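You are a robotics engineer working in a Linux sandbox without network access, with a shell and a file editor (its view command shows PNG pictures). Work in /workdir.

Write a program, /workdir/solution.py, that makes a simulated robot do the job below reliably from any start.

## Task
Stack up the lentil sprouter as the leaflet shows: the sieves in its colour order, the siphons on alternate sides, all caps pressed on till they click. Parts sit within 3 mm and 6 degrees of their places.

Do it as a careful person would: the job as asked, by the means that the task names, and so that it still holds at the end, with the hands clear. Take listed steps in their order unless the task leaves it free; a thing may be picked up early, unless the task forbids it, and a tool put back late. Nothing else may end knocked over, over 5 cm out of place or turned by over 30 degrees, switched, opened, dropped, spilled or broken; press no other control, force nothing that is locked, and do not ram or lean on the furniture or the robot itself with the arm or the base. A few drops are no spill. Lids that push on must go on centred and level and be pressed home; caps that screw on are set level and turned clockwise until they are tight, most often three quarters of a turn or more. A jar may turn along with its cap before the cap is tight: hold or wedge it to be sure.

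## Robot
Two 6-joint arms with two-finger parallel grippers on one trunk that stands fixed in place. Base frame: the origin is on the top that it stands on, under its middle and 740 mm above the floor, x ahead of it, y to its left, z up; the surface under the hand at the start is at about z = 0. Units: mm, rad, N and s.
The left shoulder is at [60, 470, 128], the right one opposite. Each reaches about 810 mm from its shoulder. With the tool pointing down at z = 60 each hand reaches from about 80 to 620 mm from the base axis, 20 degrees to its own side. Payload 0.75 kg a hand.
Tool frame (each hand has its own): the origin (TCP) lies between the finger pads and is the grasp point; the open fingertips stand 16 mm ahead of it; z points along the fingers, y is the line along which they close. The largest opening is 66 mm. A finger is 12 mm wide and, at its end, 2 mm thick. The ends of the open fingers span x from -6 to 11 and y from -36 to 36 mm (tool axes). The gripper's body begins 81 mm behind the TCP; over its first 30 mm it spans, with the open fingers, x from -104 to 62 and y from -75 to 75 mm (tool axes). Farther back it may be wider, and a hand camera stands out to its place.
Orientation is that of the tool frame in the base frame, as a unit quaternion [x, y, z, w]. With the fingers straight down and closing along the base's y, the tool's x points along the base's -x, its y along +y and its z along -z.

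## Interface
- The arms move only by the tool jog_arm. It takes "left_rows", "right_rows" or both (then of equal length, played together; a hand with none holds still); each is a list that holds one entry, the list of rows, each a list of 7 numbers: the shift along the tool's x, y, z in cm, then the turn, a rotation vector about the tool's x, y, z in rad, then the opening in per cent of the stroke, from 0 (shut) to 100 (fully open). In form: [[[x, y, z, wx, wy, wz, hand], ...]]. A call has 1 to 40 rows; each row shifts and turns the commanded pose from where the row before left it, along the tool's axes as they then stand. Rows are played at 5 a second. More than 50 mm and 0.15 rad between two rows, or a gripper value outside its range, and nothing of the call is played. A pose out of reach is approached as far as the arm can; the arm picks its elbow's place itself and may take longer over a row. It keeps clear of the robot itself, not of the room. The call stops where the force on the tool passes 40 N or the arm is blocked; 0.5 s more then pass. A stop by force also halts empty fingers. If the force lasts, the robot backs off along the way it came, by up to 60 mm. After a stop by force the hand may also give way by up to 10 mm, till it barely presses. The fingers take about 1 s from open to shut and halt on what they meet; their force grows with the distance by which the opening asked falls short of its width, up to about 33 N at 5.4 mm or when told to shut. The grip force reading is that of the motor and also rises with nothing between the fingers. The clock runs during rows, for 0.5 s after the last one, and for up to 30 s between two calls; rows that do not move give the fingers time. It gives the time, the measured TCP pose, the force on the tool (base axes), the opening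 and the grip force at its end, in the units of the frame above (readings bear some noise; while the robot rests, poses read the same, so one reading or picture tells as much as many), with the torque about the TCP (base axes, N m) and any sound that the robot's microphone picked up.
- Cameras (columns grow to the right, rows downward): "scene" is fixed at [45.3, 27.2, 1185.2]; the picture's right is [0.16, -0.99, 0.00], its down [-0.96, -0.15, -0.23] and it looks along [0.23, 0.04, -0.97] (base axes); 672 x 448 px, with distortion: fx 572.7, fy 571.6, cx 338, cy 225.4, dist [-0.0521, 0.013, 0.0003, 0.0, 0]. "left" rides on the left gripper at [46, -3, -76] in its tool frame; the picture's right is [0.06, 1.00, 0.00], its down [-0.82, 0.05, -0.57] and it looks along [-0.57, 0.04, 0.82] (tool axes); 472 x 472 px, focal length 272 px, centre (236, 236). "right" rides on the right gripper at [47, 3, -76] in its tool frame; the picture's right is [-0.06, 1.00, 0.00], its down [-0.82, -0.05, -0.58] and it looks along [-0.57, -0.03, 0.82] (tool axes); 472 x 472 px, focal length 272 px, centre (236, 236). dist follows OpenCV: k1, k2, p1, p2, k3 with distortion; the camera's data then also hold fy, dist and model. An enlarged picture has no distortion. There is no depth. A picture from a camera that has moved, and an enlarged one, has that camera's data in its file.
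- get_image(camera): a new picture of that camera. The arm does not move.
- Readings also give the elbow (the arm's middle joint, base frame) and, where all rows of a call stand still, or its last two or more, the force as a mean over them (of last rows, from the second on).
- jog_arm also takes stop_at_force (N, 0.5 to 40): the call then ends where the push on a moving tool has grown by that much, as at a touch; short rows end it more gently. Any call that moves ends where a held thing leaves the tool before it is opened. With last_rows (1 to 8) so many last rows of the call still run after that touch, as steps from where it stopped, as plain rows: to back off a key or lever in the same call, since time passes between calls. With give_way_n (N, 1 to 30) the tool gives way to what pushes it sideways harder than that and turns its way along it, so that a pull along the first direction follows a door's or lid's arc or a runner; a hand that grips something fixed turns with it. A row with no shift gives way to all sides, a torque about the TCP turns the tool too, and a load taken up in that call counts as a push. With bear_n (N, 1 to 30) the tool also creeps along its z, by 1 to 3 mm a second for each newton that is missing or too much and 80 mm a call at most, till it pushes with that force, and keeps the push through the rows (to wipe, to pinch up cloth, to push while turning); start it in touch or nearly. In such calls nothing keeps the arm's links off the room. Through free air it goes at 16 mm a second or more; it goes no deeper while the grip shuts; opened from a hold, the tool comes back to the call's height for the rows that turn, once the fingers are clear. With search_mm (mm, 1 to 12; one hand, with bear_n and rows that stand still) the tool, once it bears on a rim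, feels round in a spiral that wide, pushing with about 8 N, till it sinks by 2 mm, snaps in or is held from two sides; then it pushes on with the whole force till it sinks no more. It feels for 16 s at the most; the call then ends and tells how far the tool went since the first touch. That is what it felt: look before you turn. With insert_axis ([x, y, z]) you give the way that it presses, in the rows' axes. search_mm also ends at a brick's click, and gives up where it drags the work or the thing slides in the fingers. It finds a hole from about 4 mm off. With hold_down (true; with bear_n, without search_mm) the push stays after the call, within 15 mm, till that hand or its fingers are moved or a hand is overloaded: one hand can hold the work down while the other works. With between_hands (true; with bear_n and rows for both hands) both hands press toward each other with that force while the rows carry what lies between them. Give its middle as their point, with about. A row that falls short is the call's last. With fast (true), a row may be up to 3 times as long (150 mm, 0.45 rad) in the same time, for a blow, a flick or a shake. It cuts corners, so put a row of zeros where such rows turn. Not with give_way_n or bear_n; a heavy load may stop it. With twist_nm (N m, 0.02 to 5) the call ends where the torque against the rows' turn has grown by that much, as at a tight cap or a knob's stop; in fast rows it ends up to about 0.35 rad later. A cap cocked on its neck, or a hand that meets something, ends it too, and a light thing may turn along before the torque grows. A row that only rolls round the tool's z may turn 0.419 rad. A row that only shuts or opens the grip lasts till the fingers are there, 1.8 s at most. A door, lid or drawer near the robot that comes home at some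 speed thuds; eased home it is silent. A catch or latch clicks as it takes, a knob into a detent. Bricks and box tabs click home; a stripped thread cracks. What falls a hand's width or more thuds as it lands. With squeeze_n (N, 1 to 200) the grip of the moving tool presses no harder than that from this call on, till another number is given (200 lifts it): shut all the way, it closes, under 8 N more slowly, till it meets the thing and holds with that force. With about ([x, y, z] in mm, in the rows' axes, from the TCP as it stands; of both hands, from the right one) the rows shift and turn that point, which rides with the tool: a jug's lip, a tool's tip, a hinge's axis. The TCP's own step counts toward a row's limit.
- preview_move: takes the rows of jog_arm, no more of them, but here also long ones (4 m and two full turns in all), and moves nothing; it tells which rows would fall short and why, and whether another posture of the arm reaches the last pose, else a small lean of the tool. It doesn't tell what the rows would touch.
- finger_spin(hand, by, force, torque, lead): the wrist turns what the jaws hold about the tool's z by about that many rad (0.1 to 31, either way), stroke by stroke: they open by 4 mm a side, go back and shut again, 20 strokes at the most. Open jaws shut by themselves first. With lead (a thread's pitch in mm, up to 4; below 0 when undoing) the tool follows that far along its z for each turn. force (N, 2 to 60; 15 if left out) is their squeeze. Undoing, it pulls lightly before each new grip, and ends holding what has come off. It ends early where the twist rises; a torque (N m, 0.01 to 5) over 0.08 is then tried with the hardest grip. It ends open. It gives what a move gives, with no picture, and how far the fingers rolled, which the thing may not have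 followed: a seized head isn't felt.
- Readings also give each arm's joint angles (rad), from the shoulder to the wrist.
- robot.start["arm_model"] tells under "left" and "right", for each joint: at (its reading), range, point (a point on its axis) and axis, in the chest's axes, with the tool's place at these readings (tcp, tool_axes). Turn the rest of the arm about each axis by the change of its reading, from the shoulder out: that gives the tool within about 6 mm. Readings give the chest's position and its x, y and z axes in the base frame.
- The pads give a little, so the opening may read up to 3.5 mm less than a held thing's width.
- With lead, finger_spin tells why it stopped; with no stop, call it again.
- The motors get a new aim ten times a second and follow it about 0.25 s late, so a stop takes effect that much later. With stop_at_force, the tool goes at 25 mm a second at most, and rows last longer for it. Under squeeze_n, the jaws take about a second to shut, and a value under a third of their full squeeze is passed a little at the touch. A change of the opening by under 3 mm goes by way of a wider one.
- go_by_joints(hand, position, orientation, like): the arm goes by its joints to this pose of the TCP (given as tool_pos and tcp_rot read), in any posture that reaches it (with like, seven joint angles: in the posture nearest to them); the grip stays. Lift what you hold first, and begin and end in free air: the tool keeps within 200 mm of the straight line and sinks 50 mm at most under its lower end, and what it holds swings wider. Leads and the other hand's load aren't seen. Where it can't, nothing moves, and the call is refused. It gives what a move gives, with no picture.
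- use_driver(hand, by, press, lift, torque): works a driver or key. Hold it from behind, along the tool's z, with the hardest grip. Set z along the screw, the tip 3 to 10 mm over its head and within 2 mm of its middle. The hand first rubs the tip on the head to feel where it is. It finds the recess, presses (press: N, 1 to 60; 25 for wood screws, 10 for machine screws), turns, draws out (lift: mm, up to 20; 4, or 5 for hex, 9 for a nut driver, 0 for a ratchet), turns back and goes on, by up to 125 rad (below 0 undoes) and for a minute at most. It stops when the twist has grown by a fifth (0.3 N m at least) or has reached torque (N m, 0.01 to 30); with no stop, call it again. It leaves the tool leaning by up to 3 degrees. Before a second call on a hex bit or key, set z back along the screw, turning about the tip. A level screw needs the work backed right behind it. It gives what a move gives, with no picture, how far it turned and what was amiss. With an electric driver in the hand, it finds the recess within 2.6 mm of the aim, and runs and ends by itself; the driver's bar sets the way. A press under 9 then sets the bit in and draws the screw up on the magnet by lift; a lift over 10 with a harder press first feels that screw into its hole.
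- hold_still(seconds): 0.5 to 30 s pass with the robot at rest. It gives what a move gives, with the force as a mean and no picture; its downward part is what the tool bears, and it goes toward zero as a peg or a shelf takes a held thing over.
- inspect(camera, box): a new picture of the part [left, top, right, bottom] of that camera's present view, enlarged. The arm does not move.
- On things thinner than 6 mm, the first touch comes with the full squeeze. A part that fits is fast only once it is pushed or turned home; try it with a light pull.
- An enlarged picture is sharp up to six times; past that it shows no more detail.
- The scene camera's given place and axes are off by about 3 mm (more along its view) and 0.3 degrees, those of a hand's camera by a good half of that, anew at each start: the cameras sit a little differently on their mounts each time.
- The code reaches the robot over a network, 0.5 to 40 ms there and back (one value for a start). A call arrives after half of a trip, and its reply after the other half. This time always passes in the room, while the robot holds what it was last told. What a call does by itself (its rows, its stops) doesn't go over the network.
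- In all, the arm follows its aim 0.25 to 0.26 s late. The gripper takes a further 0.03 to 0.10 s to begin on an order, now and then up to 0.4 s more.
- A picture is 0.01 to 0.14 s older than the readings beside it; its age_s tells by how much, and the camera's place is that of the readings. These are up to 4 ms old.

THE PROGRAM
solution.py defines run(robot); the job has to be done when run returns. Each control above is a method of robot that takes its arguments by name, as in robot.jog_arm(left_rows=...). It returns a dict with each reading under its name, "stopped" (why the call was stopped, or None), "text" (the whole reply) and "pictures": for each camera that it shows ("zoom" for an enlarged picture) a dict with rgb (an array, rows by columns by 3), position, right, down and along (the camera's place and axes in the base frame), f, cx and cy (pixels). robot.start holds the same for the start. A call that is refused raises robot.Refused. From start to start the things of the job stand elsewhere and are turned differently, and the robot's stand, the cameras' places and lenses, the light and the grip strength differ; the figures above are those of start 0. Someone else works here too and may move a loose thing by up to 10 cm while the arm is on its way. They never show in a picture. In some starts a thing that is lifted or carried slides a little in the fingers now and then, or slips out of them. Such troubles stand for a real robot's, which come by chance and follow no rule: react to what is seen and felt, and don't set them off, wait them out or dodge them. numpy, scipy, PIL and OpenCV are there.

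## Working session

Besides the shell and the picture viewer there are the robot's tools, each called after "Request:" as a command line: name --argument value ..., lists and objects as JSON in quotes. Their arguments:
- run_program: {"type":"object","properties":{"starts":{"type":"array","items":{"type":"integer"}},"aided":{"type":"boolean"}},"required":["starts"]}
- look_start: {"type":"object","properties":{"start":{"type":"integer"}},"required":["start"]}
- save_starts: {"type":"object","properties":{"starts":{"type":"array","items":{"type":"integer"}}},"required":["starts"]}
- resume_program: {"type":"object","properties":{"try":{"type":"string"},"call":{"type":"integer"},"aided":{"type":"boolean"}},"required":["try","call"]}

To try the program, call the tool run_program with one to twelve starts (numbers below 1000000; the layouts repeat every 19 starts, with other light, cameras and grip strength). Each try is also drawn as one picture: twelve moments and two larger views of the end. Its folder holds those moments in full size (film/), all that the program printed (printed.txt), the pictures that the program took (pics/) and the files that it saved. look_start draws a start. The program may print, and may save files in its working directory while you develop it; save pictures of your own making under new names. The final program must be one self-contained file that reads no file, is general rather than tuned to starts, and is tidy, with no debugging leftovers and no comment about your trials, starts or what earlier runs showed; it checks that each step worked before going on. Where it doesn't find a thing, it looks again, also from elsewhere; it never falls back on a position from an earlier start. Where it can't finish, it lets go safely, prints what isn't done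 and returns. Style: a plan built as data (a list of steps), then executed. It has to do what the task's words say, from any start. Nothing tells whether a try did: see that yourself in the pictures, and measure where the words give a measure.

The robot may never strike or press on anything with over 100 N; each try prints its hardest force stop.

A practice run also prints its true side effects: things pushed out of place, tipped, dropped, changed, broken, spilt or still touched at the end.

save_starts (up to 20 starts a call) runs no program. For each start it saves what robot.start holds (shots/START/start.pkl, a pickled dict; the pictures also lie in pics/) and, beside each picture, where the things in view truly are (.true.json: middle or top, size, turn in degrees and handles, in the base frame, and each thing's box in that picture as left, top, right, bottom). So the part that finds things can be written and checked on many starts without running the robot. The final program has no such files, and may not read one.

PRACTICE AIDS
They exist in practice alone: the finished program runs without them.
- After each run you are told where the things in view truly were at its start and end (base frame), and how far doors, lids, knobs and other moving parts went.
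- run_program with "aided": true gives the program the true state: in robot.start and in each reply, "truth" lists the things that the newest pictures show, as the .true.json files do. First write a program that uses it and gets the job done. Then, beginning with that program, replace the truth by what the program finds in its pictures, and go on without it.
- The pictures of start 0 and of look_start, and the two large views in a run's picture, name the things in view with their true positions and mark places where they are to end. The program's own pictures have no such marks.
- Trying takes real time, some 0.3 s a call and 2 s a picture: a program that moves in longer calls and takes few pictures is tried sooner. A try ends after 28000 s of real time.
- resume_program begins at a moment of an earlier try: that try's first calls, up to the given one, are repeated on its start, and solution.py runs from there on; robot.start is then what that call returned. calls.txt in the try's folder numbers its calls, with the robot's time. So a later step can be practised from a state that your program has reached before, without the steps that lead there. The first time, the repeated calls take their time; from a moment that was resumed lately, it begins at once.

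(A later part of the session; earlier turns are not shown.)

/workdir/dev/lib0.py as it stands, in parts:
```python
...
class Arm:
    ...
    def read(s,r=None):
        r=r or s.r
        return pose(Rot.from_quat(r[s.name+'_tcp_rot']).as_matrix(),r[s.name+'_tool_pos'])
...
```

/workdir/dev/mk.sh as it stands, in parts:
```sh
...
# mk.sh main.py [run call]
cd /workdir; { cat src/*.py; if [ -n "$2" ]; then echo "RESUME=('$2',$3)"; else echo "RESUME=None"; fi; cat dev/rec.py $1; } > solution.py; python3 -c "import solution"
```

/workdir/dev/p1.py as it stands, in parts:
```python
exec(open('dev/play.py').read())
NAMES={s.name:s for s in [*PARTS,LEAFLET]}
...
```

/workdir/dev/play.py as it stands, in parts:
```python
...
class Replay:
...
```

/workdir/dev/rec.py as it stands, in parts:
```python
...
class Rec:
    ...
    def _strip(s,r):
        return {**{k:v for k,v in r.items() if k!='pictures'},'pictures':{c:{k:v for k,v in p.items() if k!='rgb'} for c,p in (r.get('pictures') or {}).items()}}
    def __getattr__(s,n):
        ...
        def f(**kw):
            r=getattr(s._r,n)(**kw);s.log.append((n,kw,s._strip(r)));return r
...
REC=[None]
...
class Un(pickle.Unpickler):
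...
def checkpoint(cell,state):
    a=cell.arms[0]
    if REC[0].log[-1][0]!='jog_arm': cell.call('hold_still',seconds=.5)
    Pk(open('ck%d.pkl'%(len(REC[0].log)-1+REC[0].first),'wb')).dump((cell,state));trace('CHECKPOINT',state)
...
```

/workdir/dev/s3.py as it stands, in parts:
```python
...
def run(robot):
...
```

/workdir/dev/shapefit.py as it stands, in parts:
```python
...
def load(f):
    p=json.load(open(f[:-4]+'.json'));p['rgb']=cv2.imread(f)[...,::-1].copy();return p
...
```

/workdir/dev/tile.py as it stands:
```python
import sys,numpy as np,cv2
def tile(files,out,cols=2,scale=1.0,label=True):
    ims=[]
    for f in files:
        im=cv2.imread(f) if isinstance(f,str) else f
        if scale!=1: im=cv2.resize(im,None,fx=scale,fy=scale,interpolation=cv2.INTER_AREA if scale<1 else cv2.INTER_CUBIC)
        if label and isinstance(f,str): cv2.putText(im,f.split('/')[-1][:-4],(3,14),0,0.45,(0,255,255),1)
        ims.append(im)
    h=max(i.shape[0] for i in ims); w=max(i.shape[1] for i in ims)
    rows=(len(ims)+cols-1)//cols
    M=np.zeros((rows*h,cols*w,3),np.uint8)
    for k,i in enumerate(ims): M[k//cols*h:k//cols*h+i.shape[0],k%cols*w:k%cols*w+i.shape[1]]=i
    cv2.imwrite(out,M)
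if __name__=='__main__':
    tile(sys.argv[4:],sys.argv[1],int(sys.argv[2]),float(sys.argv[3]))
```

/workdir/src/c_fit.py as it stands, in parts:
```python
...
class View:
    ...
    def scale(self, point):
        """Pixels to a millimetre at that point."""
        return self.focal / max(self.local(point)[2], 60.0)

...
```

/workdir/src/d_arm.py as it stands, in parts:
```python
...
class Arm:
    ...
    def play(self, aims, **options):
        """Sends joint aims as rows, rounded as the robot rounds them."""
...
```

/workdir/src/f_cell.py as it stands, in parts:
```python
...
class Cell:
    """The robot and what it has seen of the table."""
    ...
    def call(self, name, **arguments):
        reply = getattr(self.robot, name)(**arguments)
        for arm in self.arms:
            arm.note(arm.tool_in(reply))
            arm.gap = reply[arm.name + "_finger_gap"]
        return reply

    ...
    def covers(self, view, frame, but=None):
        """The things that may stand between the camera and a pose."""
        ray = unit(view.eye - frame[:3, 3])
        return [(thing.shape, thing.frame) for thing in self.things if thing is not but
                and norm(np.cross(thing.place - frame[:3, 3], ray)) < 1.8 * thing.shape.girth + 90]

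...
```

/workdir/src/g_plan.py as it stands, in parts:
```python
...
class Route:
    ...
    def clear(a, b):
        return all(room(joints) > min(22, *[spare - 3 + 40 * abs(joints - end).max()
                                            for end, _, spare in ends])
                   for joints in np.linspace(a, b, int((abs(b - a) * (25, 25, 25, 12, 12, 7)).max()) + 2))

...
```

```bash
cd /workdir && for s in 1 5; do echo == $s; grep -E "off (entry|down|end)|press|CHECK|gap" runs/016_start$s/trace.txt | cut -c1-150; done
```

```text
== 1
[33] CHECKPOINT 0
[39] gap 2.2
[51] off entry [ 0.13 -0.72 10.88 -0.06  0.17 -0.3 ] [356.12  27.71   0.43] ([358.0, 39.0, 65.0], -90.0, 1, [44.0, 87.0])
[54] off down [ 2.95  4.41  3.27  0.72 -0.47  0.75] [353.2   25.52   0.43] ([358.0, 41.0, 59.0], -90.0, 2, [37.0, 81.0])
[60] off entry [ 0.42  1.28  7.68 -0.56  0.38  0.02] [352.75  24.66   0.44] ([356.0, 37.0, 63.0], -90.0, 1, [43.0, 84.0])
[63] off down [ 2.14  3.07  2.66  0.07 -0.14 -0.73] [351.59  23.39   0.45] ([356.0, 37.0, 59.0], -90.0, 1, [38.0, 80.0])
[69] off entry [ 1.21 -0.29 11.36 -0.11  0.12  0.26] [351.92  23.73   0.45] ([356.0, 33.0, 67.0], -89.0, 1, [47.0, 88.0])
[72] off down [ 0.78 -0.11  3.88  0.3  -0.28  0.97] [352.8   24.71   0.44] ([356.0, 34.0, 60.0], -89.0, 1, [38.0, 81.0])
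[78] off entry [ 1.09 -0.5   8.   -0.2   0.07  0.06] [352.77  24.66   0.44] ([356.0, 34.0, 63.0], -90.0, 0, [43.0, 84.0])
[81] off down [-0.2  -1.69 -2.11 -0.6  -0.13 -0.26] [355.12  25.88   0.44] ([357.0, 34.0, 53.0], -90.0, 0, [33.0, 73.0])
[87] off entry [ 0.96 -2.31  7.17 -0.29  0.13  0.32] [355.44  26.5    0.43] ([359.0, 33.0, 62.0], -90.0, 0, [42.0, 82.0])
[90] off down [ 0.54 -0.94  1.71  0.23  0.53 -0.1 ] [354.42  25.3    0.43] ([358.0, 35.0, 57.0], -90.0, 1, [36.0, 78.0])
[96] off entry [ 1.54 -0.96 12.54  0.21 -0.32  0.01] [355.11  26.48   0.43] ([359.0, 36.0, 68.0], -90.0, 1, [47.0, 89.0])
[99] off down [ 1.95 -2.13  2.11  0.11 -1.09  0.07] [354.44  26.57   0.42] ([359.0, 35.0, 58.0], -90.0, 1, [36.0, 79.0])
[105] off entry [-0.64 -2.02  9.24 -0.21  0.31 -0.29] [355.14  26.91   0.42] ([357.0, 35.0, 64.0], -90.0, 1, [43.0, 85.0])
[108] off down [-0.74 -1.63  2.46  0.16 -0.31 -0.24] [355.63  27.44   0.42] ([357.0, 36.0, 58.0], -90.0, 1, [37.0, 78.0])
[114] off entry [-0.28 -3.2  12.15 -0.04  0.    0.16] [355.72  27.39   0.43] ([358.0, 34.0, 67.0], -90.0, 0, [46.0, 87.0])
[117] off down [-1.07 -2.4   2.89  0.36  0.2  -0.07] [355.85  27.4    0.43] ([357.0, 34.0, 58.0], -90.0, 1, [37.0, 79.0])
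[123] off entry [ 0.11 -1.24  7.28 -0.39 -0.08 -0.2 ] [355.92  27.38   0.44] ([358.0, 36.0, 62.0], -90.0, 0, [42.0, 82.0])
[126] off down [ 3.29  0.86  3.15 -0.   -0.52  0.64] [353.24  25.55   0.43] ([358.0, 36.0, 58.0], -90.0, 0, [37.0, 79.0])
[130] off end [ 2.32 -0.16 -2.09 -0.18 -0.07  0.23] [353.22  25.54   0.43] ([358.0, 34.0, 53.0], -90.0, 0, [33.0, 73.0])
[131] CHECKPOINT 1
[138] gap 10.4
[150] off entry [-1.04 -0.46 35.73 -0.35  0.18 -0.01] [355.54  25.52  31.52] ([356.0, 51.0, 85.0], -90.0, 0, [75.0, 94.0])
[153] off down [ 0.43  0.3   0.31 -0.39 -0.09 -0.16] [355.39  25.5   31.53] ([358.0, 52.0, 49.0], -90.0, 0, [40.0, 59.0])
[157] off end [ 0.41  0.07  0.56 -0.51 -0.08 -0.33] [355.39  25.52  31.53] ([358.0, 52.0, 49.0], -90.0, 0, [40.0, 59.0])
[158] CHECKPOINT 2
[165] gap 14.0
[176] off entry [ 3.44 -2.52 25.06 -0.64 -0.32 -0.2 ] [355.42  25.52  31.56] ([361.0, -10.0, 75.0], 68.0, 4, [65.0, 85.0])
[178] press snap
[180] off down [-0.06  0.24 -0.44  1.53  0.13 -0.68] [356.45  25.05  31.56] ([359.0, -8.0, 50.0], 68.0, 0, [41.0, 60.0])
[184] off end [-0.15  0.8  -3.56  1.02  0.29 -0.58] [356.37  25.07  31.56] ([359.0, -8.0, 50.0], 68.0, 0, [41.0, 60.0])
[185] CHECKPOINT 3
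[196] gap 1.9
[208] off entry [-0.99  0.45  6.76 -0.16  0.29  0.19] [356.1   25.24  31.62] ([357.0, 34.0, 93.0], 90.0, 0, [72.0, 113.0])
[211] off down [ 0.82  0.29  1.    1.3  -0.41  0.06] [356.02  25.78  31.61] ([358.0, 35.0, 86.0], 90.0, 0, [66.0, 106.0])
[217] off entry [-0.59  0.1  11.08 -0.1   0.32 -0.  ] [356.    25.76  31.59] ([357.0, 35.0, 96.0], 90.0, 2, [74.0, 118.0])
[220] off down [ 0.25 -0.01  2.06 -1.4   0.3   0.21] [356.07  25.68  31.58] ([358.0, 34.0, 88.0], 90.0, 1, [66.0, 109.0])
[226] off entry [ 0.55  0.06  4.23 -0.26  0.57 -0.  ] [355.87  25.78  31.57] ([358.0, 34.0, 90.0], 90.0, 1, [69.0, 111.0])
[229] off down [ 0.81  0.16  0.52 -0.   -0.22 -0.06] [355.96  25.74  31.56] ([358.0, 34.0, 86.0], 90.0, 0, [66.0, 106.0])
[235] off entry [-0.12 -1.93  8.29 -0.04  0.4   0.07] [355.77  25.84  31.57] ([357.0, 32.0, 94.0], 90.0, 1, [73.0, 114.0])
[238] off down [-0.21 -0.58  2.88  0.4  -0.06  0.06] [355.62  26.02  31.56] ([357.0, 33.0, 88.0], 90.0, 1, [68.0, 109.0])
[244] off entry [-0.63  1.17  7.52 -0.21  0.51 -0.35] [355.57  25.89  31.56] ([357.0, 35.0, 93.0], 90.0, 1, [72.0, 114.0])
[247] off down [ 0.32  0.55  0.3  -0.14 -0.14 -0.03] [355.56  27.11  31.55] ([357.0, 36.0, 86.0], 90.0, 0, [66.0, 106.0])
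[253] off entry [ 0.7  -0.91  9.01  0.01  0.55 -0.09] [355.46  26.86  31.54] ([358.0, 34.0, 95.0], 90.0, 1, [74.0, 115.0])
[256] off down [-0.14  0.1   1.81  1.81  0.08 -0.13] [355.62  26.49  31.54] ([357.0, 34.0, 86.0], 90.0, 0, [66.0, 107.0])
[262] off entry [-2.01  1.12  9.19  0.29  0.46  0.07] [355.72  26.52  31.53] ([355.0, 36.0, 93.0], 90.0, 1, [72.0, 115.0])
[265] off down [-0.36  0.19  1.52  1.45  0.21 -0.16] [355.57  26.66  31.53] ([357.0, 35.0, 86.0], 90.0, 0, [66.0, 106.0])
[271] off entry [-1.74  4.89  9.57  0.28  0.31  0.08] [355.6   26.69  31.53] ([355.0, 40.0, 94.0], 91.0, 1, [73.0, 115.0])
[274] off down [-0.1   8.55  4.63  3.53 -0.83  0.89] [355.65  26.63  31.54] ([357.0, 42.0, 90.0], 91.0, 4, [66.0, 114.0])
[280] off entry [-0.84 -0.59  6.88 -0.38  0.68 -0.14] [355.49  26.74  31.56] ([356.0, 35.0, 93.0], 90.0, 1, [72.0, 114.0])
[283] off down [ 0.01  0.56  0.29  0.15 -0.1  -0.08] [355.58  26.68  31.55] ([357.0, 35.0, 86.0], 90.0, 0, [66.0, 106.0])
[287] off end [-0.1   0.3  -0.19 -0.18 -0.18  0.  ] [355.61  26.63  31.55] ([357.0, 35.0, 86.0], 90.0, 0, [66.0, 106.0])
[288] CHECKPOINT 4
[295] gap 34.7
[307] off entry [-0.22 -0.09  9.3  -0.33  0.17  0.16] [355.28  27.43  64.1 ] ([356.0, 37.0, 121.0], -90.0, 1, [106.0, 137.0])
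[310] off down [-0.16 -0.16  3.57  0.32  0.49 -0.07] [355.28  27.46  64.1 ] ([356.0, 37.0, 116.0], -90.0, 0, [100.0, 131.0])
[316] off entry [-1.09  2.07 11.93  0.2  -0.07  0.32] [354.93  28.19  64.07] ([355.0, 40.0, 124.0], -89.0, 0, [108.0, 139.0])
[319] off down [ 0.41  3.52  5.7   3.57  0.41 -0.1 ] [355.01  28.52  64.07] ([356.0, 41.0, 118.0], -89.0, 4, [99.0, 136.0])
[325] off entry [-1.45 -0.27  9.35  0.04  0.75 -0.02] [354.99  28.06  64.04] ([355.0, 37.0, 121.0], -89.0, 0, [106.0, 136.0])
[328] off down [ 0.53  0.02  7.23  0.54 -0.11  0.04] [354.4   28.34  64.03] ([356.0, 38.0, 119.0], -89.0, 1, [103.0, 135.0])
[334] off entry [-0.17 -1.87  9.16  0.11 -0.02  0.2 ] [354.48  28.27  64.03] ([355.0, 36.0, 121.0], -89.0, 1, [105.0, 136.0])
[337] off down [ 0.34 -2.01  2.77  0.27  0.08 -0.28] [354.5   28.26  64.04] ([356.0, 36.0, 114.0], -90.0, 1, [99.0, 130.0])
[343] off entry [-3.44  0.15 10.58  0.12  0.22  0.11] [354.85  28.24  64.02] ([352.0, 38.0, 122.0], -89.0, 0, [107.0, 138.0])
[346] off down [0.29 2.36 6.   3.83 0.52 0.51] [354.85  28.24  64.02] ([356.0, 39.0, 118.0], -89.0, 4, [99.0, 136.0])
[352] off entry [-2.41  1.77  9.31  0.01  0.5  -0.3 ] [354.5   28.26  64.02] ([353.0, 40.0, 121.0], -90.0, 0, [106.0, 136.0])
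[355] off down [-1.04  3.23  9.11  1.25 -0.53  0.22] [354.49  28.25  64.02] ([354.0, 41.0, 121.0], -89.0, 2, [104.0, 138.0])
[361] off entry [ 1.91  0.21  8.02 -0.12  0.37 -0.19] [354.58  28.33  64.02] ([358.0, 38.0, 120.0], -90.0, 0, [104.0, 135.0])
[364] off down [ 1.1   1.57  7.27  0.7  -0.35  0.67] [355.61  26.69  64.04] ([358.0, 37.0, 119.0], -89.0, 1, [103.0, 135.0])
[370] off entry [ 2.99 -0.49  6.75 -0.23  0.16  0.31] [355.62  26.52  64.05] ([360.0, 36.0, 119.0], -90.0, 1, [103.0, 135.0])
[373] off down [ 2.25  1.03  2.75  0.34 -0.   -1.04] [356.03  25.79  64.05] ([359.0, 36.0, 115.0], -90.0, 1, [99.0, 130.0])
[379] off entry [-0.95  0.28  9.67  0.09  0.28  0.04] [355.93  25.68  64.05] ([356.0, 35.0, 122.0], -89.0, 0, [106.0, 137.0])
[382] off down [-0.04  1.33  5.53  1.48 -0.25  0.23] [355.94  25.7   64.05] ([357.0, 36.0, 117.0], -89.0, 1, [101.0, 134.0])
[386] off end [-1.59  0.93  1.97  0.38  0.68 -1.86] [357.31  25.07  64.05] ([357.0, 35.0, 114.0], -90.0, 0, [99.0, 129.0])
[387] CHECKPOINT 5
[394] gap 20.4
[406] off entry [ 1.55 -0.11 19.54 -0.08  0.38 -0.43] [355.66  26.6   98.66] None
[408] press snap
[410] off down [ 1.14 -2.16  1.88 -0.78  0.51 -0.92] [357.31  25.54  98.61] None
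[414] off end [-0.29 -1.06  1.44  1.66  3.21 -0.34] [357.63  25.49  98.63] None
== 5
[31] CHECKPOINT 0
[37] gap 1.9
[49] off entry [ 0.55  0.63 11.55  0.17 -0.1   0.06] [396.47   2.56   0.51] None
[52] off down [ 0.7   2.6   1.98  0.26 -0.2  -0.2 ] [395.91   0.93   0.51] None
[58] off entry [ 0.97  1.11 12.49  0.2  -0.03 -0.08] [396.25   1.19   0.51] None
[61] off down [ 0.76  2.35  1.03  0.26 -0.52 -0.17] [395.73   0.75   0.51] None
[67] off entry [ 1.66  0.75 13.47  0.28  0.14  0.23] [396.06   0.89   0.51] None
[70] off down [ 0.15  0.82 -0.57 -0.29 -0.35 -0.35] [395.88   2.16   0.51] None
[76] off entry [ 2.01  0.97 13.25  0.28  0.18 -0.13] [396.     1.81   0.51] None
[79] off down [ 1.68 -1.03  3.66  0.34 -1.3  -0.14] [395.42   3.82   0.51] None
[85] off entry [-0.13 -0.98  8.69 -0.05  0.63 -0.1 ] [395.67   4.48   0.51] None
[88] off down [1.08 2.16 1.61 0.07 0.04 0.04] [395.61   1.66   0.51] None
[94] off entry [ 3.54 -0.89 12.37  0.07  0.1  -0.02] [395.55   1.44   0.51] None
[97] off down [ 0.78 -1.71  3.7   0.28 -0.6   0.1 ] [395.53   4.29   0.5 ] None
[103] off entry [-1.55 -0.36 13.29  0.35  0.23 -0.01] [395.61   4.55   0.5 ] None
[106] off down [ 0.4  -0.83 -0.65 -0.66 -0.34  0.22] [395.25   4.51   0.5 ] None
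[112] off entry [-0.26 -1.77 13.46  0.38  0.22 -0.28] [395.35   4.58   0.5 ] None
[115] off down [ 0.32 -1.81  0.24  0.37 -0.27 -0.1 ] [394.98   4.09   0.5 ] None
[121] off entry [-1.13  0.62  7.46  0.1   0.33 -0.26] [394.94   4.07   0.5 ] None
[124] off down [ 1.68  0.    1.66  1.62 -0.34 -0.87] [394.9    3.81   0.5 ] None
[128] off end [ 0.99 -1.5  -1.32 -0.53 -0.14 -0.27] [395.18   4.51   0.5 ] None
[129] CHECKPOINT 1
[138] gap 10.6
[150] off entry [-1.21  1.17 34.22 -0.24 -0.09 -0.01] [396.15   2.2   32.16] None
[153] off down [ 0.35  0.06  0.43 -0.22 -0.18  0.02] [395.62   2.73  32.19] None
[157] off end [ 0.77  1.01  0.37 -0.34 -0.13 -0.02] [395.9    2.88  32.18] None
[158] CHECKPOINT 2
[165] gap 13.7
[176] off entry [-0.68  0.36 15.56  0.12 -0.05  0.17] [395.91   3.01  32.18] None
[178] press snap
[180] off down [ 0.14  1.56 -0.58 -0.28  0.49 -0.1 ] [396.1    2.3   32.18] None
[184] off end [ 0.23  1.68 -5.57  0.52  0.12  0.06] [396.12   2.27  32.19] None
[185] CHECKPOINT 3
[192] gap 1.9
[204] off entry [-0.22 -1.06 10.77  0.05 -0.   -0.07] [395.86   2.56  32.24] None
[207] off down [ 0.07 -0.85  0.03 -0.14  0.03 -0.39] [395.86   2.65  32.24] None
[213] off entry [ 0.5  -0.61  9.27 -0.12  0.13 -0.03] [395.81   2.66  32.24] None
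[216] off down [ 1.1   0.11  4.8   0.13 -0.42 -0.1 ] [396.03   2.51  32.24] None
[222] off entry [ 0.82  0.55 11.62  0.33  0.11  0.13] [395.74   2.52  32.24] None
[225] off down [ 1.06  0.46  2.49 -0.14 -2.67  0.19] [395.81   2.93  32.23] None
[231] off entry [ 0.44 -0.76  7.94  0.02  0.14  0.21] [395.49   3.06  32.23] None
[234] off down [ 0.43  0.89  0.39 -0.04  0.23 -0.11] [395.16   2.64  32.23] None
[240] off entry [ 0.25  2.6  11.59  0.26  0.05  0.18] [395.17   3.01  32.23] None
[243] off down [2.42 5.35 4.22 0.83 0.16 0.35] [394.53  -0.44  32.24] None
[249] off entry [ 1.2  -1.11  9.35 -0.16  0.5  -0.41] [395.34  -1.35  32.25] None
[252] off down [ 0.93 -3.81  8.04  0.71 -0.31 -0.57] [395.99   2.21  32.24] None
[258] off entry [-1.21 -0.43  5.5  -0.19  0.19  0.07] [395.78   2.31  32.24] None
[261] off down [-0.32  0.32  0.58 -0.22 -0.02  0.33] [394.97   1.58  32.25] None
[267] off entry [-1.41  3.68 13.38  0.36 -0.03  0.04] [394.97   1.88  32.25] None
[270] off down [-0.22  5.39  3.69  3.41 -0.24  0.2 ] [395.12   2.37  32.25] None
[276] off entry [ 0.08  0.67  8.47 -0.21  0.05  0.04] [395.07   2.34  32.25] None
[279] off down [-0.01  0.59  0.13 -0.05 -0.16  0.16] [395.23   2.85  32.26] None
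[283] off end [ 0.13  0.66  0.02  0.02 -0.08 -0.11] [395.26   2.95  32.26] None
[284] CHECKPOINT 4
[291] gap 13.0
[303] off entry [-0.23  0.46  8.73 -0.4   0.41 -0.32] [395.54   3.11  65.39] None
[306] off down [ 3.    1.05  6.59 -0.23  0.34 -0.02] [393.7    3.06  65.38] None
[312] off entry [ 1.13  0.93  9.54 -0.04 -0.05 -0.28] [393.12   3.31  65.41] None
[315] off down [ 1.68  5.68  6.73 -0.06 -0.23 -0.04] [392.74   1.13  65.42] None
[321] off entry [-0.33 -0.76 10.78 -0.36  0.19 -0.1 ] [393.34   1.26  65.38] None
[324] off down [ 1.5   0.61  5.16  0.   -0.54  0.35] [391.95   0.51  65.37] None
[330] off entry [-1.55 -0.35 10.41 -0.04  0.23 -0.02] [391.95   0.44  65.37] None
[333] off down [-3.97  0.73  7.5  -0.07 -0.05  0.18] [395.08  -0.29  65.34] None
[339] off entry [-0.7  -0.77 11.5   0.32  0.02 -0.05] [395.23  -0.4   65.32] None
[342] off down [-0.36  1.35  3.64 -0.08 -0.57 -0.37] [394.54  -0.34  65.33] None
[348] off entry [-2.53  1.64 10.73 -0.1   0.29 -0.03] [394.89  -0.58  65.29] None
[351] off down [-1.03  1.95  0.88  0.01 -1.26 -0.  ] [395.07  -0.38  65.29] None
[357] off entry [ 1.47  0.14  8.9  -0.01  0.46  0.05] [395.23  -0.68  65.3 ] None
[360] off down [3.37 1.55 7.08 0.36 0.68 0.35] [393.34  -0.34  65.29] None
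[366] off entry [ 3.14  0.13  9.56 -0.22 -0.11 -0.15] [392.38  -0.63  65.31] None
[369] off down [ 3.44  3.45  6.11  0.25 -0.24  0.46] [392.13  -2.59  65.31] None
[375] off entry [-1.86  0.02 13.96  0.14 -0.01 -0.29] [393.99  -1.82  65.29] None
[378] off down [ 2.31  0.24  7.39 -0.97 -0.34  0.2 ] [391.17  -1.41  65.28] None
[382] off end [ 3.51 -1.    4.82 -4.21 -0.32 -0.96] [391.27  -1.5   65.28] None
[383] CHECKPOINT 5
[390] gap 20.4
[402] off entry [ 1.65  0.93 18.14  0.72 -0.33 -0.18] [395.33  -2.11 102.88] None
[404] press snap
[406] off down [ 0.42 -0.21  0.67  1.62 -1.79 -0.22] [396.65  -4.02 102.91] None
[410] off end [-0.12 -1.33  1.53  2.16 -0.69 -0.12] [396.6   -4.01 102.86] None
```

```bash
cd /workdir && ls runs/016_start1/v00[45]*; grep -nE "^\[(4[0-9]|5[0-4])\]" runs/016_start1/trace.txt | cut -c1-170; python3 dev/tile.py view/a.jpg 2 1 runs/016_start1/v0050* runs/016_start1/v0051*
```

```text
runs/016_start1/v0041_r_held.jpg
runs/016_start1/v0045_l_high.jpg
runs/016_start1/v0045_r_high.jpg
runs/016_start1/v0048_l_mid.jpg
runs/016_start1/v0048_r_mid.jpg
runs/016_start1/v0051_l_entry.jpg
runs/016_start1/v0051_r_entry.jpg
runs/016_start1/v0054_l_down.jpg
runs/016_start1/v0054_r_down.jpg
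runs/016_start1/v0057_l_mid.jpg
runs/016_start1/v0057_r_mid.jpg
7:[41] held H tray 0.75/0.33
8:[45] high H tray 0.77/0.96 drip  0.59/0.63
9:[45] high H tray 0.62/0.33 drip  0.91/0.23
10:[45] off high [ 0.12 -2.96 25.76  0.09  0.85  0.2 ] [356.12  27.55   0.44] ([358.0, 35.0, 80.0], -89.0, 1, [59.0, 102.0])
11:[48] mid H tray 0.71/0.95 drip  0.58/0.59
12:[48] mid H tray 0.60/0.33 drip  0.93/0.18
13:[48] off mid [-0.93 -1.59 14.33 -0.62  0.14  0.23] [356.11  27.65   0.43] ([357.0, 38.0, 69.0], -89.0, 1, [47.0, 91.0])
14:[51] entry H tray 0.76/0.95 drip  0.63/0.54
15:[51] entry H tray 0.62/0.33 drip  0.93/0.17
16:[51] off entry [ 0.13 -0.72 10.88 -0.06  0.17 -0.3 ] [356.12  27.71   0.43] ([358.0, 39.0, 65.0], -90.0, 1, [44.0, 87.0])
17:[54] down H tray 0.85/0.94 drip  0.69/0.61
18:[54] down H tray 0.51/0.32 drip  0.32/0.24
19:[54] off down [ 2.95  4.41  3.27  0.72 -0.47  0.75] [353.2   25.52   0.43] ([358.0, 41.0, 59.0], -90.0, 2, [37.0, 81.0])[ WARN:0@0.007] global loadsave.cpp:275 findDecoder imread_('runs/016_start1/v0050*'): can't open/read file: check file path/integrity
Traceback (most recent call last):
  File "/workdir/dev/tile.py", line 15, in <module>
    tile(sys.argv[4:],sys.argv[1],int(sys.argv[2]),float(sys.argv[3]))
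    ~~~~^^^^^^^^^^^^^^^^^^^^^^^^^^^^^^^^^^^^^^^^^^^^^^^^^^^^^^^^^^^^^^
  File "/workdir/dev/tile.py", line 9, in tile
    h=max(i.shape[0] for i in ims); w=max(i.shape[1] for i in ims)
  File "/workdir/dev/tile.py", line 9, in <genexpr>
    h=max(i.shape[0] for i in ims); w=max(i.shape[1] for i in ims)
          ^^^^^^^
AttributeError: 'NoneType' object has no attribute 'shape'
```

```bash
cd /workdir && python3 dev/tile.py view/a.jpg 2 1 runs/016_start1/v0051* runs/016_start1/v0054*
```

```text
(no output)
```

View /workdir/view/a.jpg

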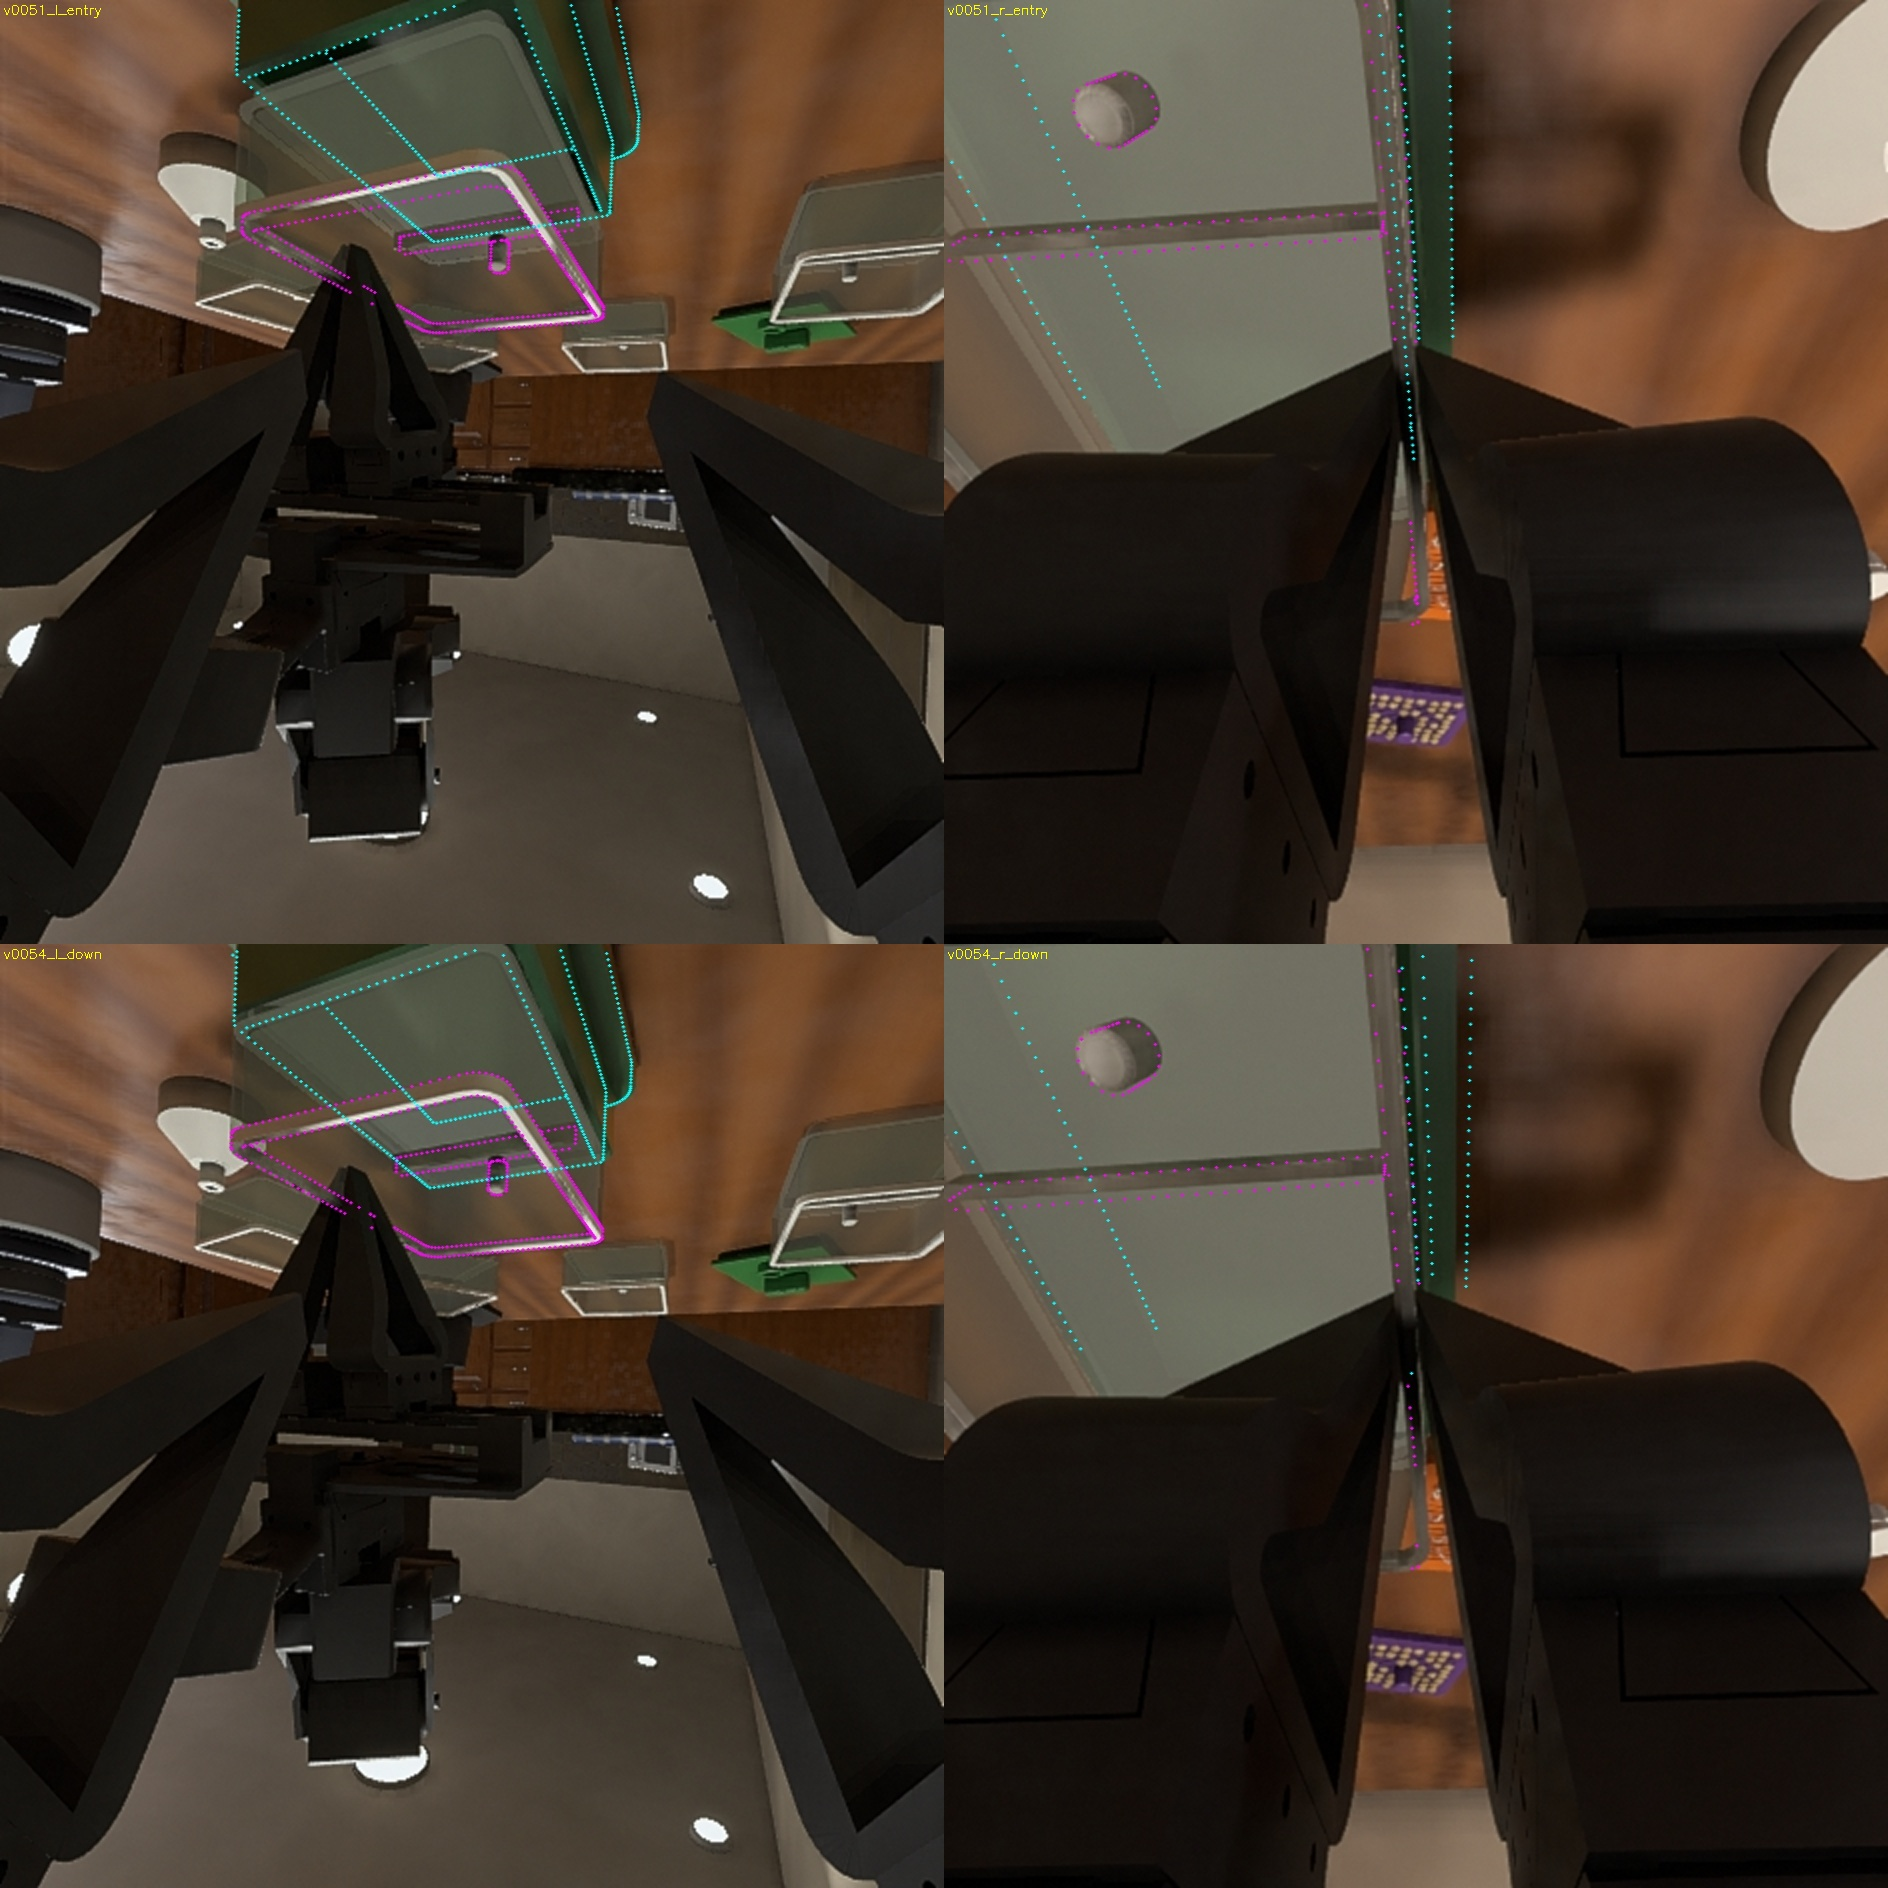

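```bash
cd /workdir && ls runs/016_start5/v02[89]* runs/016_start5/v030* runs/016_start5/v03[89]* runs/016_start5/v04* | xargs -n1 basename | tr '\n' ' '; cat dev/tile.py; python3 - <<'E'
import cv2,numpy as np
r='runs/016_start5/'
fs=['v0297_l_high','v0297_r_high','v0306_l_down','v0306_r_down','v0402_l_entry','v0402_r_entry']
ims=[cv2.imread(r+f+'.jpg')[:560] for f in fs]
cv2.imwrite('view/a.jpg',np.vstack([np.hstack(ims[i:i+2]) for i in (0,2,4)]))
E
```

```text
v0283_l_end.jpg v0283_r_end.jpg v0287_r_hover.jpg v0289_r_near.jpg v0293_r_held.jpg v0297_l_high.jpg v0297_r_high.jpg v0300_l_mid.jpg v0300_r_mid.jpg v0303_l_entry.jpg v0303_r_entry.jpg v0306_l_down.jpg v0306_r_down.jpg v0309_l_mid.jpg v0309_r_mid.jpg v0382_l_end.jpg v0382_r_end.jpg v0386_l_hover.jpg v0388_l_near.jpg v0392_l_held.jpg v0396_l_high.jpg v0396_r_high.jpg v0399_l_mid.jpg v0399_r_mid.jpg v0402_l_entry.jpg v0402_r_entry.jpg v0406_l_down.jpg v0406_r_down.jpg v0410_l_end.jpg v0410_r_end.jpg import sys,numpy as np,cv2
def tile(files,out,cols=2,scale=1.0,label=True):
    ims=[]
    for f in files:
        im=cv2.imread(f) if isinstance(f,str) else f
        if scale!=1: im=cv2.resize(im,None,fx=scale,fy=scale,interpolation=cv2.INTER_AREA if scale<1 else cv2.INTER_CUBIC)
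        if label and isinstance(f,str): cv2.putText(im,f.split('/')[-1][:-4],(3,14),0,0.45,(0,255,255),1)
        ims.append(im)
    h=max(i.shape[0] for i in ims); w=max(i.shape[1] for i in ims)
    rows=(len(ims)+cols-1)//cols
    M=np.zeros((rows*h,cols*w,3),np.uint8)
    for k,i in enumerate(ims): M[k//cols*h:k//cols*h+i.shape[0],k%cols*w:k%cols*w+i.shape[1]]=i
    cv2.imwrite(out,M)
if __name__=='__main__':
    tile(sys.argv[4:],sys.argv[1],int(sys.argv[2]),float(sys.argv[3]))
```

View /workdir/view/a.jpg

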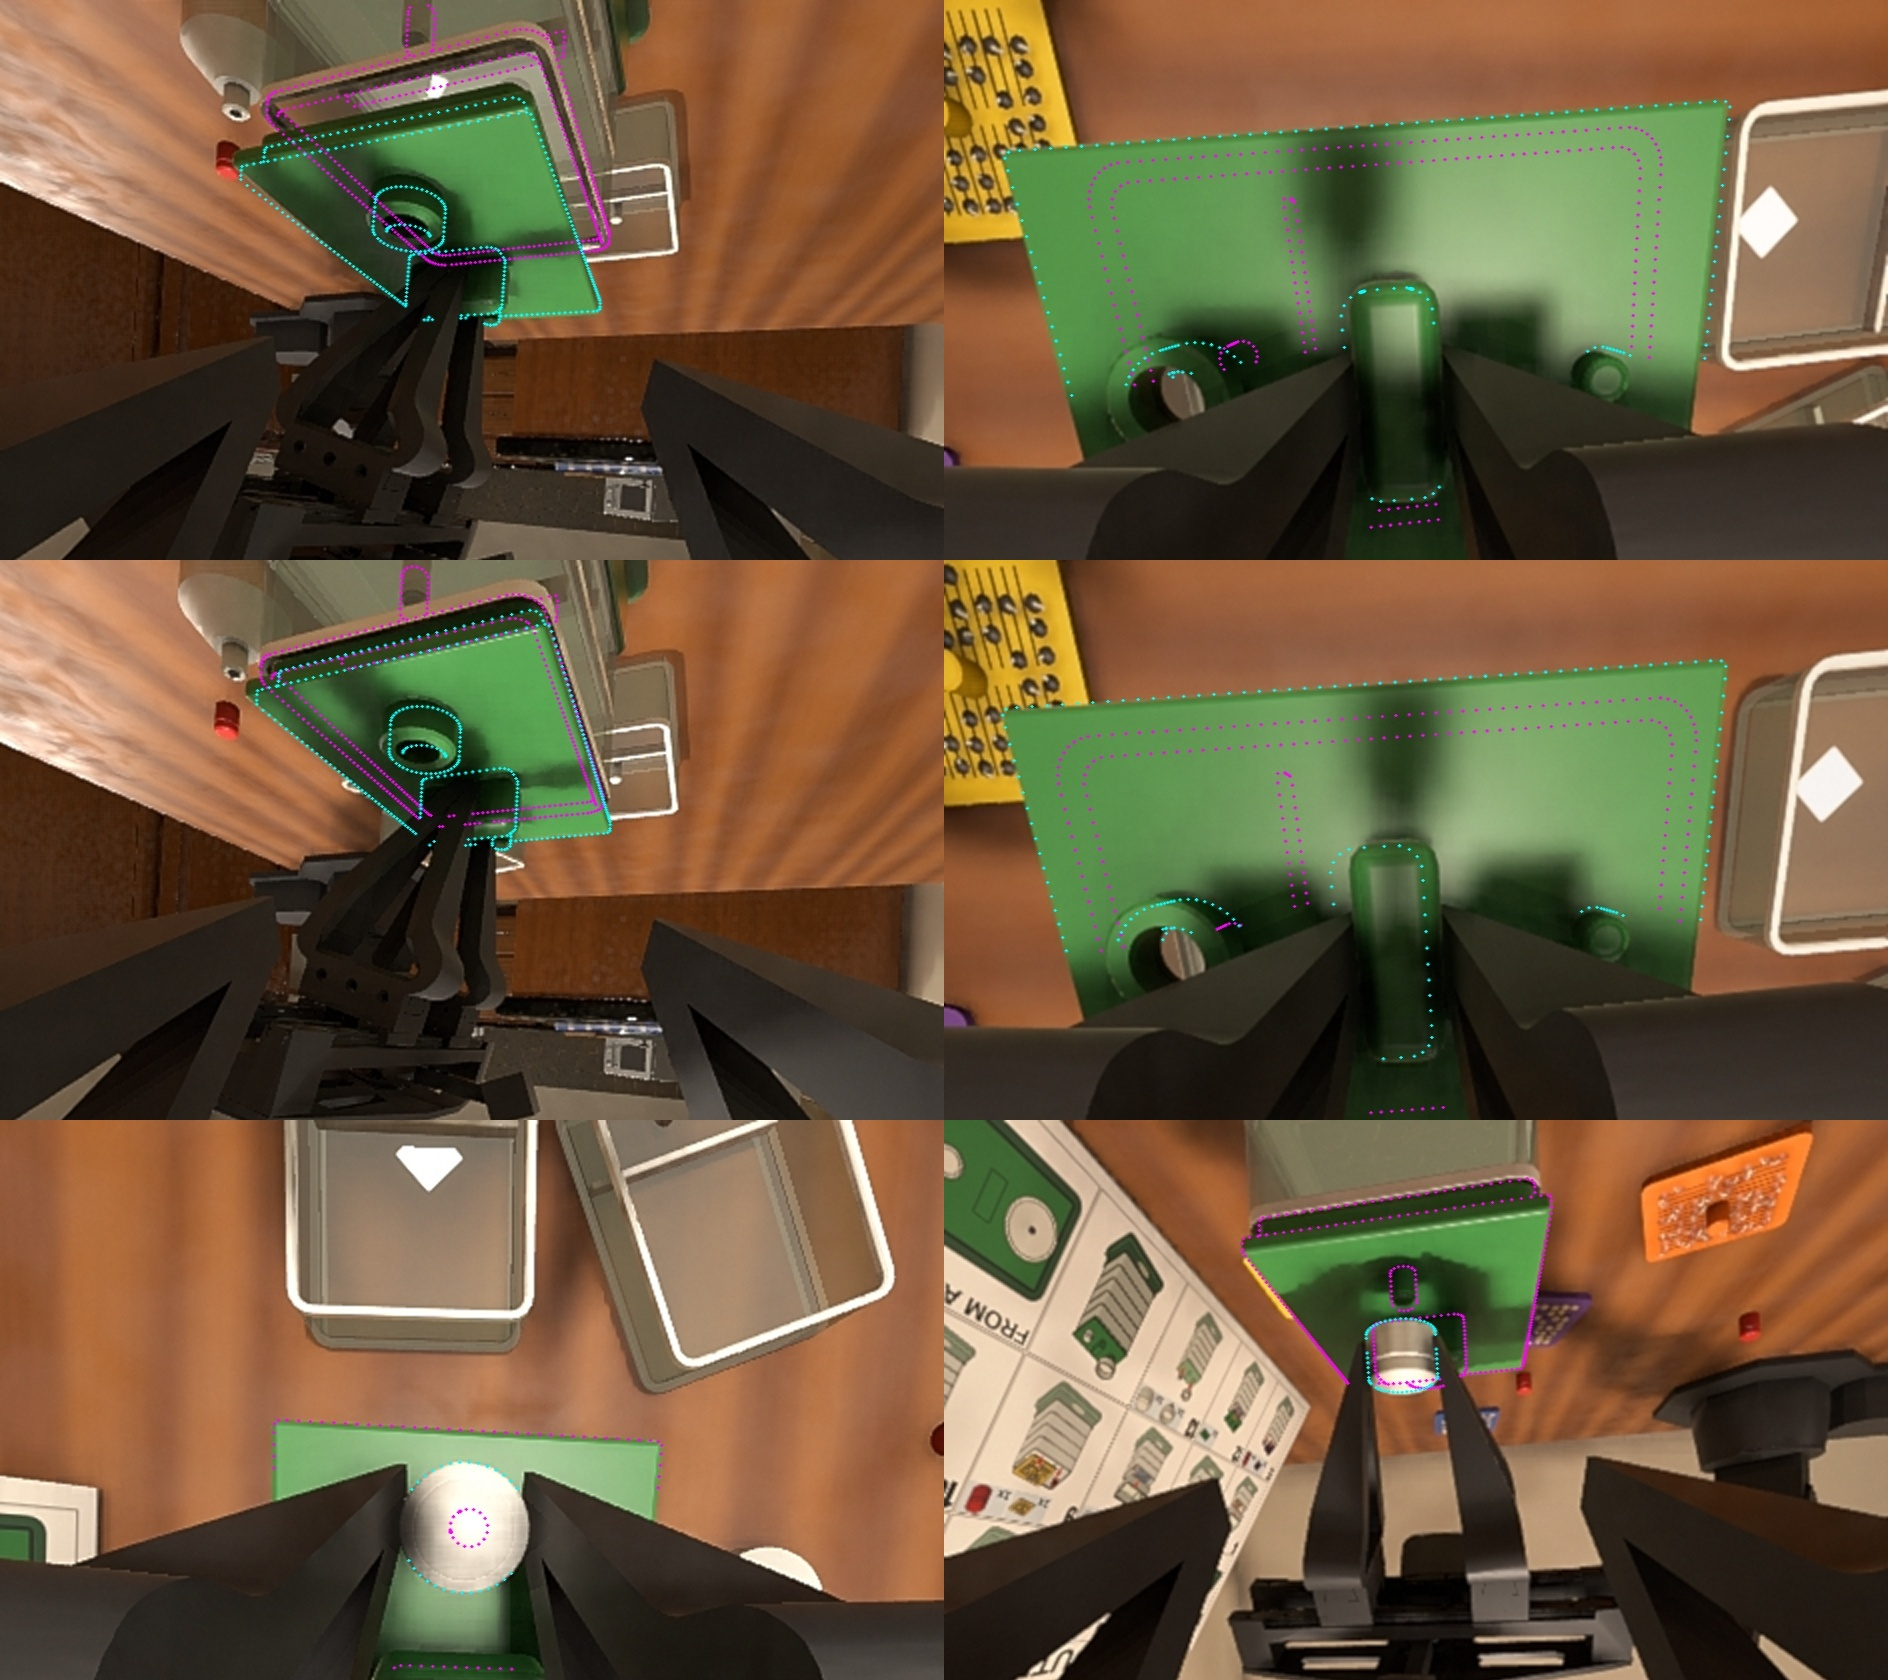

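```bash
cd /workdir && cat > dev/rp.py <<'E'
# replay harness: replay(run, call, mainfile) runs the program on logged replies from a checkpoint
exec(open('dev/play.py').read())
RESUME=None
exec(open('dev/rec.py').read())
class Stop(BaseException): pass
def replay(runname,call,last=10**9):
    R=Replay(runname);first=getattr(R,'first',0)
    class RR(Rec):
        def save(s): pass
        def __getattr__(s,n):
            if not n.startswith('_') and R.k+first>=last: raise Stop
            return Rec.__getattr__(s,n)
    def begin(robot):
        robot=REC[0]=RR(robot);robot.first=call
        if not call: cell,st=Cell(robot),None
        else:
            R.k=call-first;cell,st=Un(open(f'runs/{runname}/ck{call}.pkl','rb')).load()
        globals()['CELL']=cell
        return cell,st
    def checkpoint(cell,state):
        if REC[0].log[-1][0] not in('jog_arm','start'): cell.call('hold_still',seconds=.5)
    globals().update(begin=begin,checkpoint=checkpoint)
    try: run(R)
    except Stop: pass
    return CELL
E
cat > dev/c1.py <<'E'
exec(open('dev/rp.py').read());exec(open('dev/s3.py').read())
def show(*a): pass
def trace(*a): pass
D=[];m0=Cell.measure
def m(s,view,thing,enough=.55):
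    cam=view.lens.frame;f=m0(s,view,thing,enough)
    if isinstance(thing.shape,Shape) and f.support>.6 and f.share>.3:
        R=REC[0]._r;p=[p for n,k,r in R.log[:R.k+1] for c,p in r['pictures'].items() if c==(view.lens.hand.name if view.lens.hand else 'zoom')][-1]
        D.append(dict(name=thing.shape.name,rgb=view.rgb.astype(np.uint8),f=view.focal,c=view.centre,cam=cam,blocked=view.blocked.copy(),balls=view.balls,pose=f.pose,support=f.support,share=f.share,scale=view.scale(thing.place),held=thing.hand is not None,own=thing.hand is view.lens.hand,stack=thing in s.stack,file=p['file'],covers=[(sh.name,F) for sh,F in s.covers(view,f.pose,thing)]))
    return f
Cell.measure=m
for s in sys.argv[1:]:
    r='016_start'+s;ck=sorted(int(f.split('ck')[-1][:-4]) for f in glob.glob(f'runs/{r}/ck*.pkl'));D.clear()
    try:
        replay(r,0,ck[0]+13);replay(r,ck[1],ck[3]+18);replay(r,ck[4],ck[4]+20);replay(r,ck[5])
    except Exception as e: print(s,repr(e))
    for d in D: d['rgb']=cv2.imencode('.png',d['rgb'])[1];d['blocked']=cv2.imencode('.png',d['blocked'])[1]
    pickle.dump(D,open(f'/tmp/views{s}.pkl','wb'));print(s,len(D),flush=True)
E
rm dev/detA.pkl dev/detB.pkl; export OMP_NUM_THREADS=1; (time python3 dev/c1.py 1 5 11) 2>&1 | tail -8 & python3 dev/c1.py 16 32 2>&1 | tail; wait
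```

```text
16 TypeError("unsupported operand type(s) for +: 'int' and 'function'")
16 0
32 TypeError("unsupported operand type(s) for +: 'int' and 'function'")
32 0
5 TypeError("unsupported operand type(s) for +: 'int' and 'function'")
5 0
11 TypeError("unsupported operand type(s) for +: 'int' and 'function'")
11 0

real	0m0.728s
user	0m0.581s
sys	0m0.059s
```

```bash
cd /workdir && sed -i "s/first=getattr(R,'first',0)/first=0/" dev/rp.py; export OMP_NUM_THREADS=1; (time python3 dev/c1.py 1 5 11) 2>&1 | tail -8 & python3 dev/c1.py 16 32 2>&1 | tail; wait
```

```text
16 178
32 122
1 115
5 119
11 122

real	3m36.287s
user	3m34.217s
sys	0m0.721s
```

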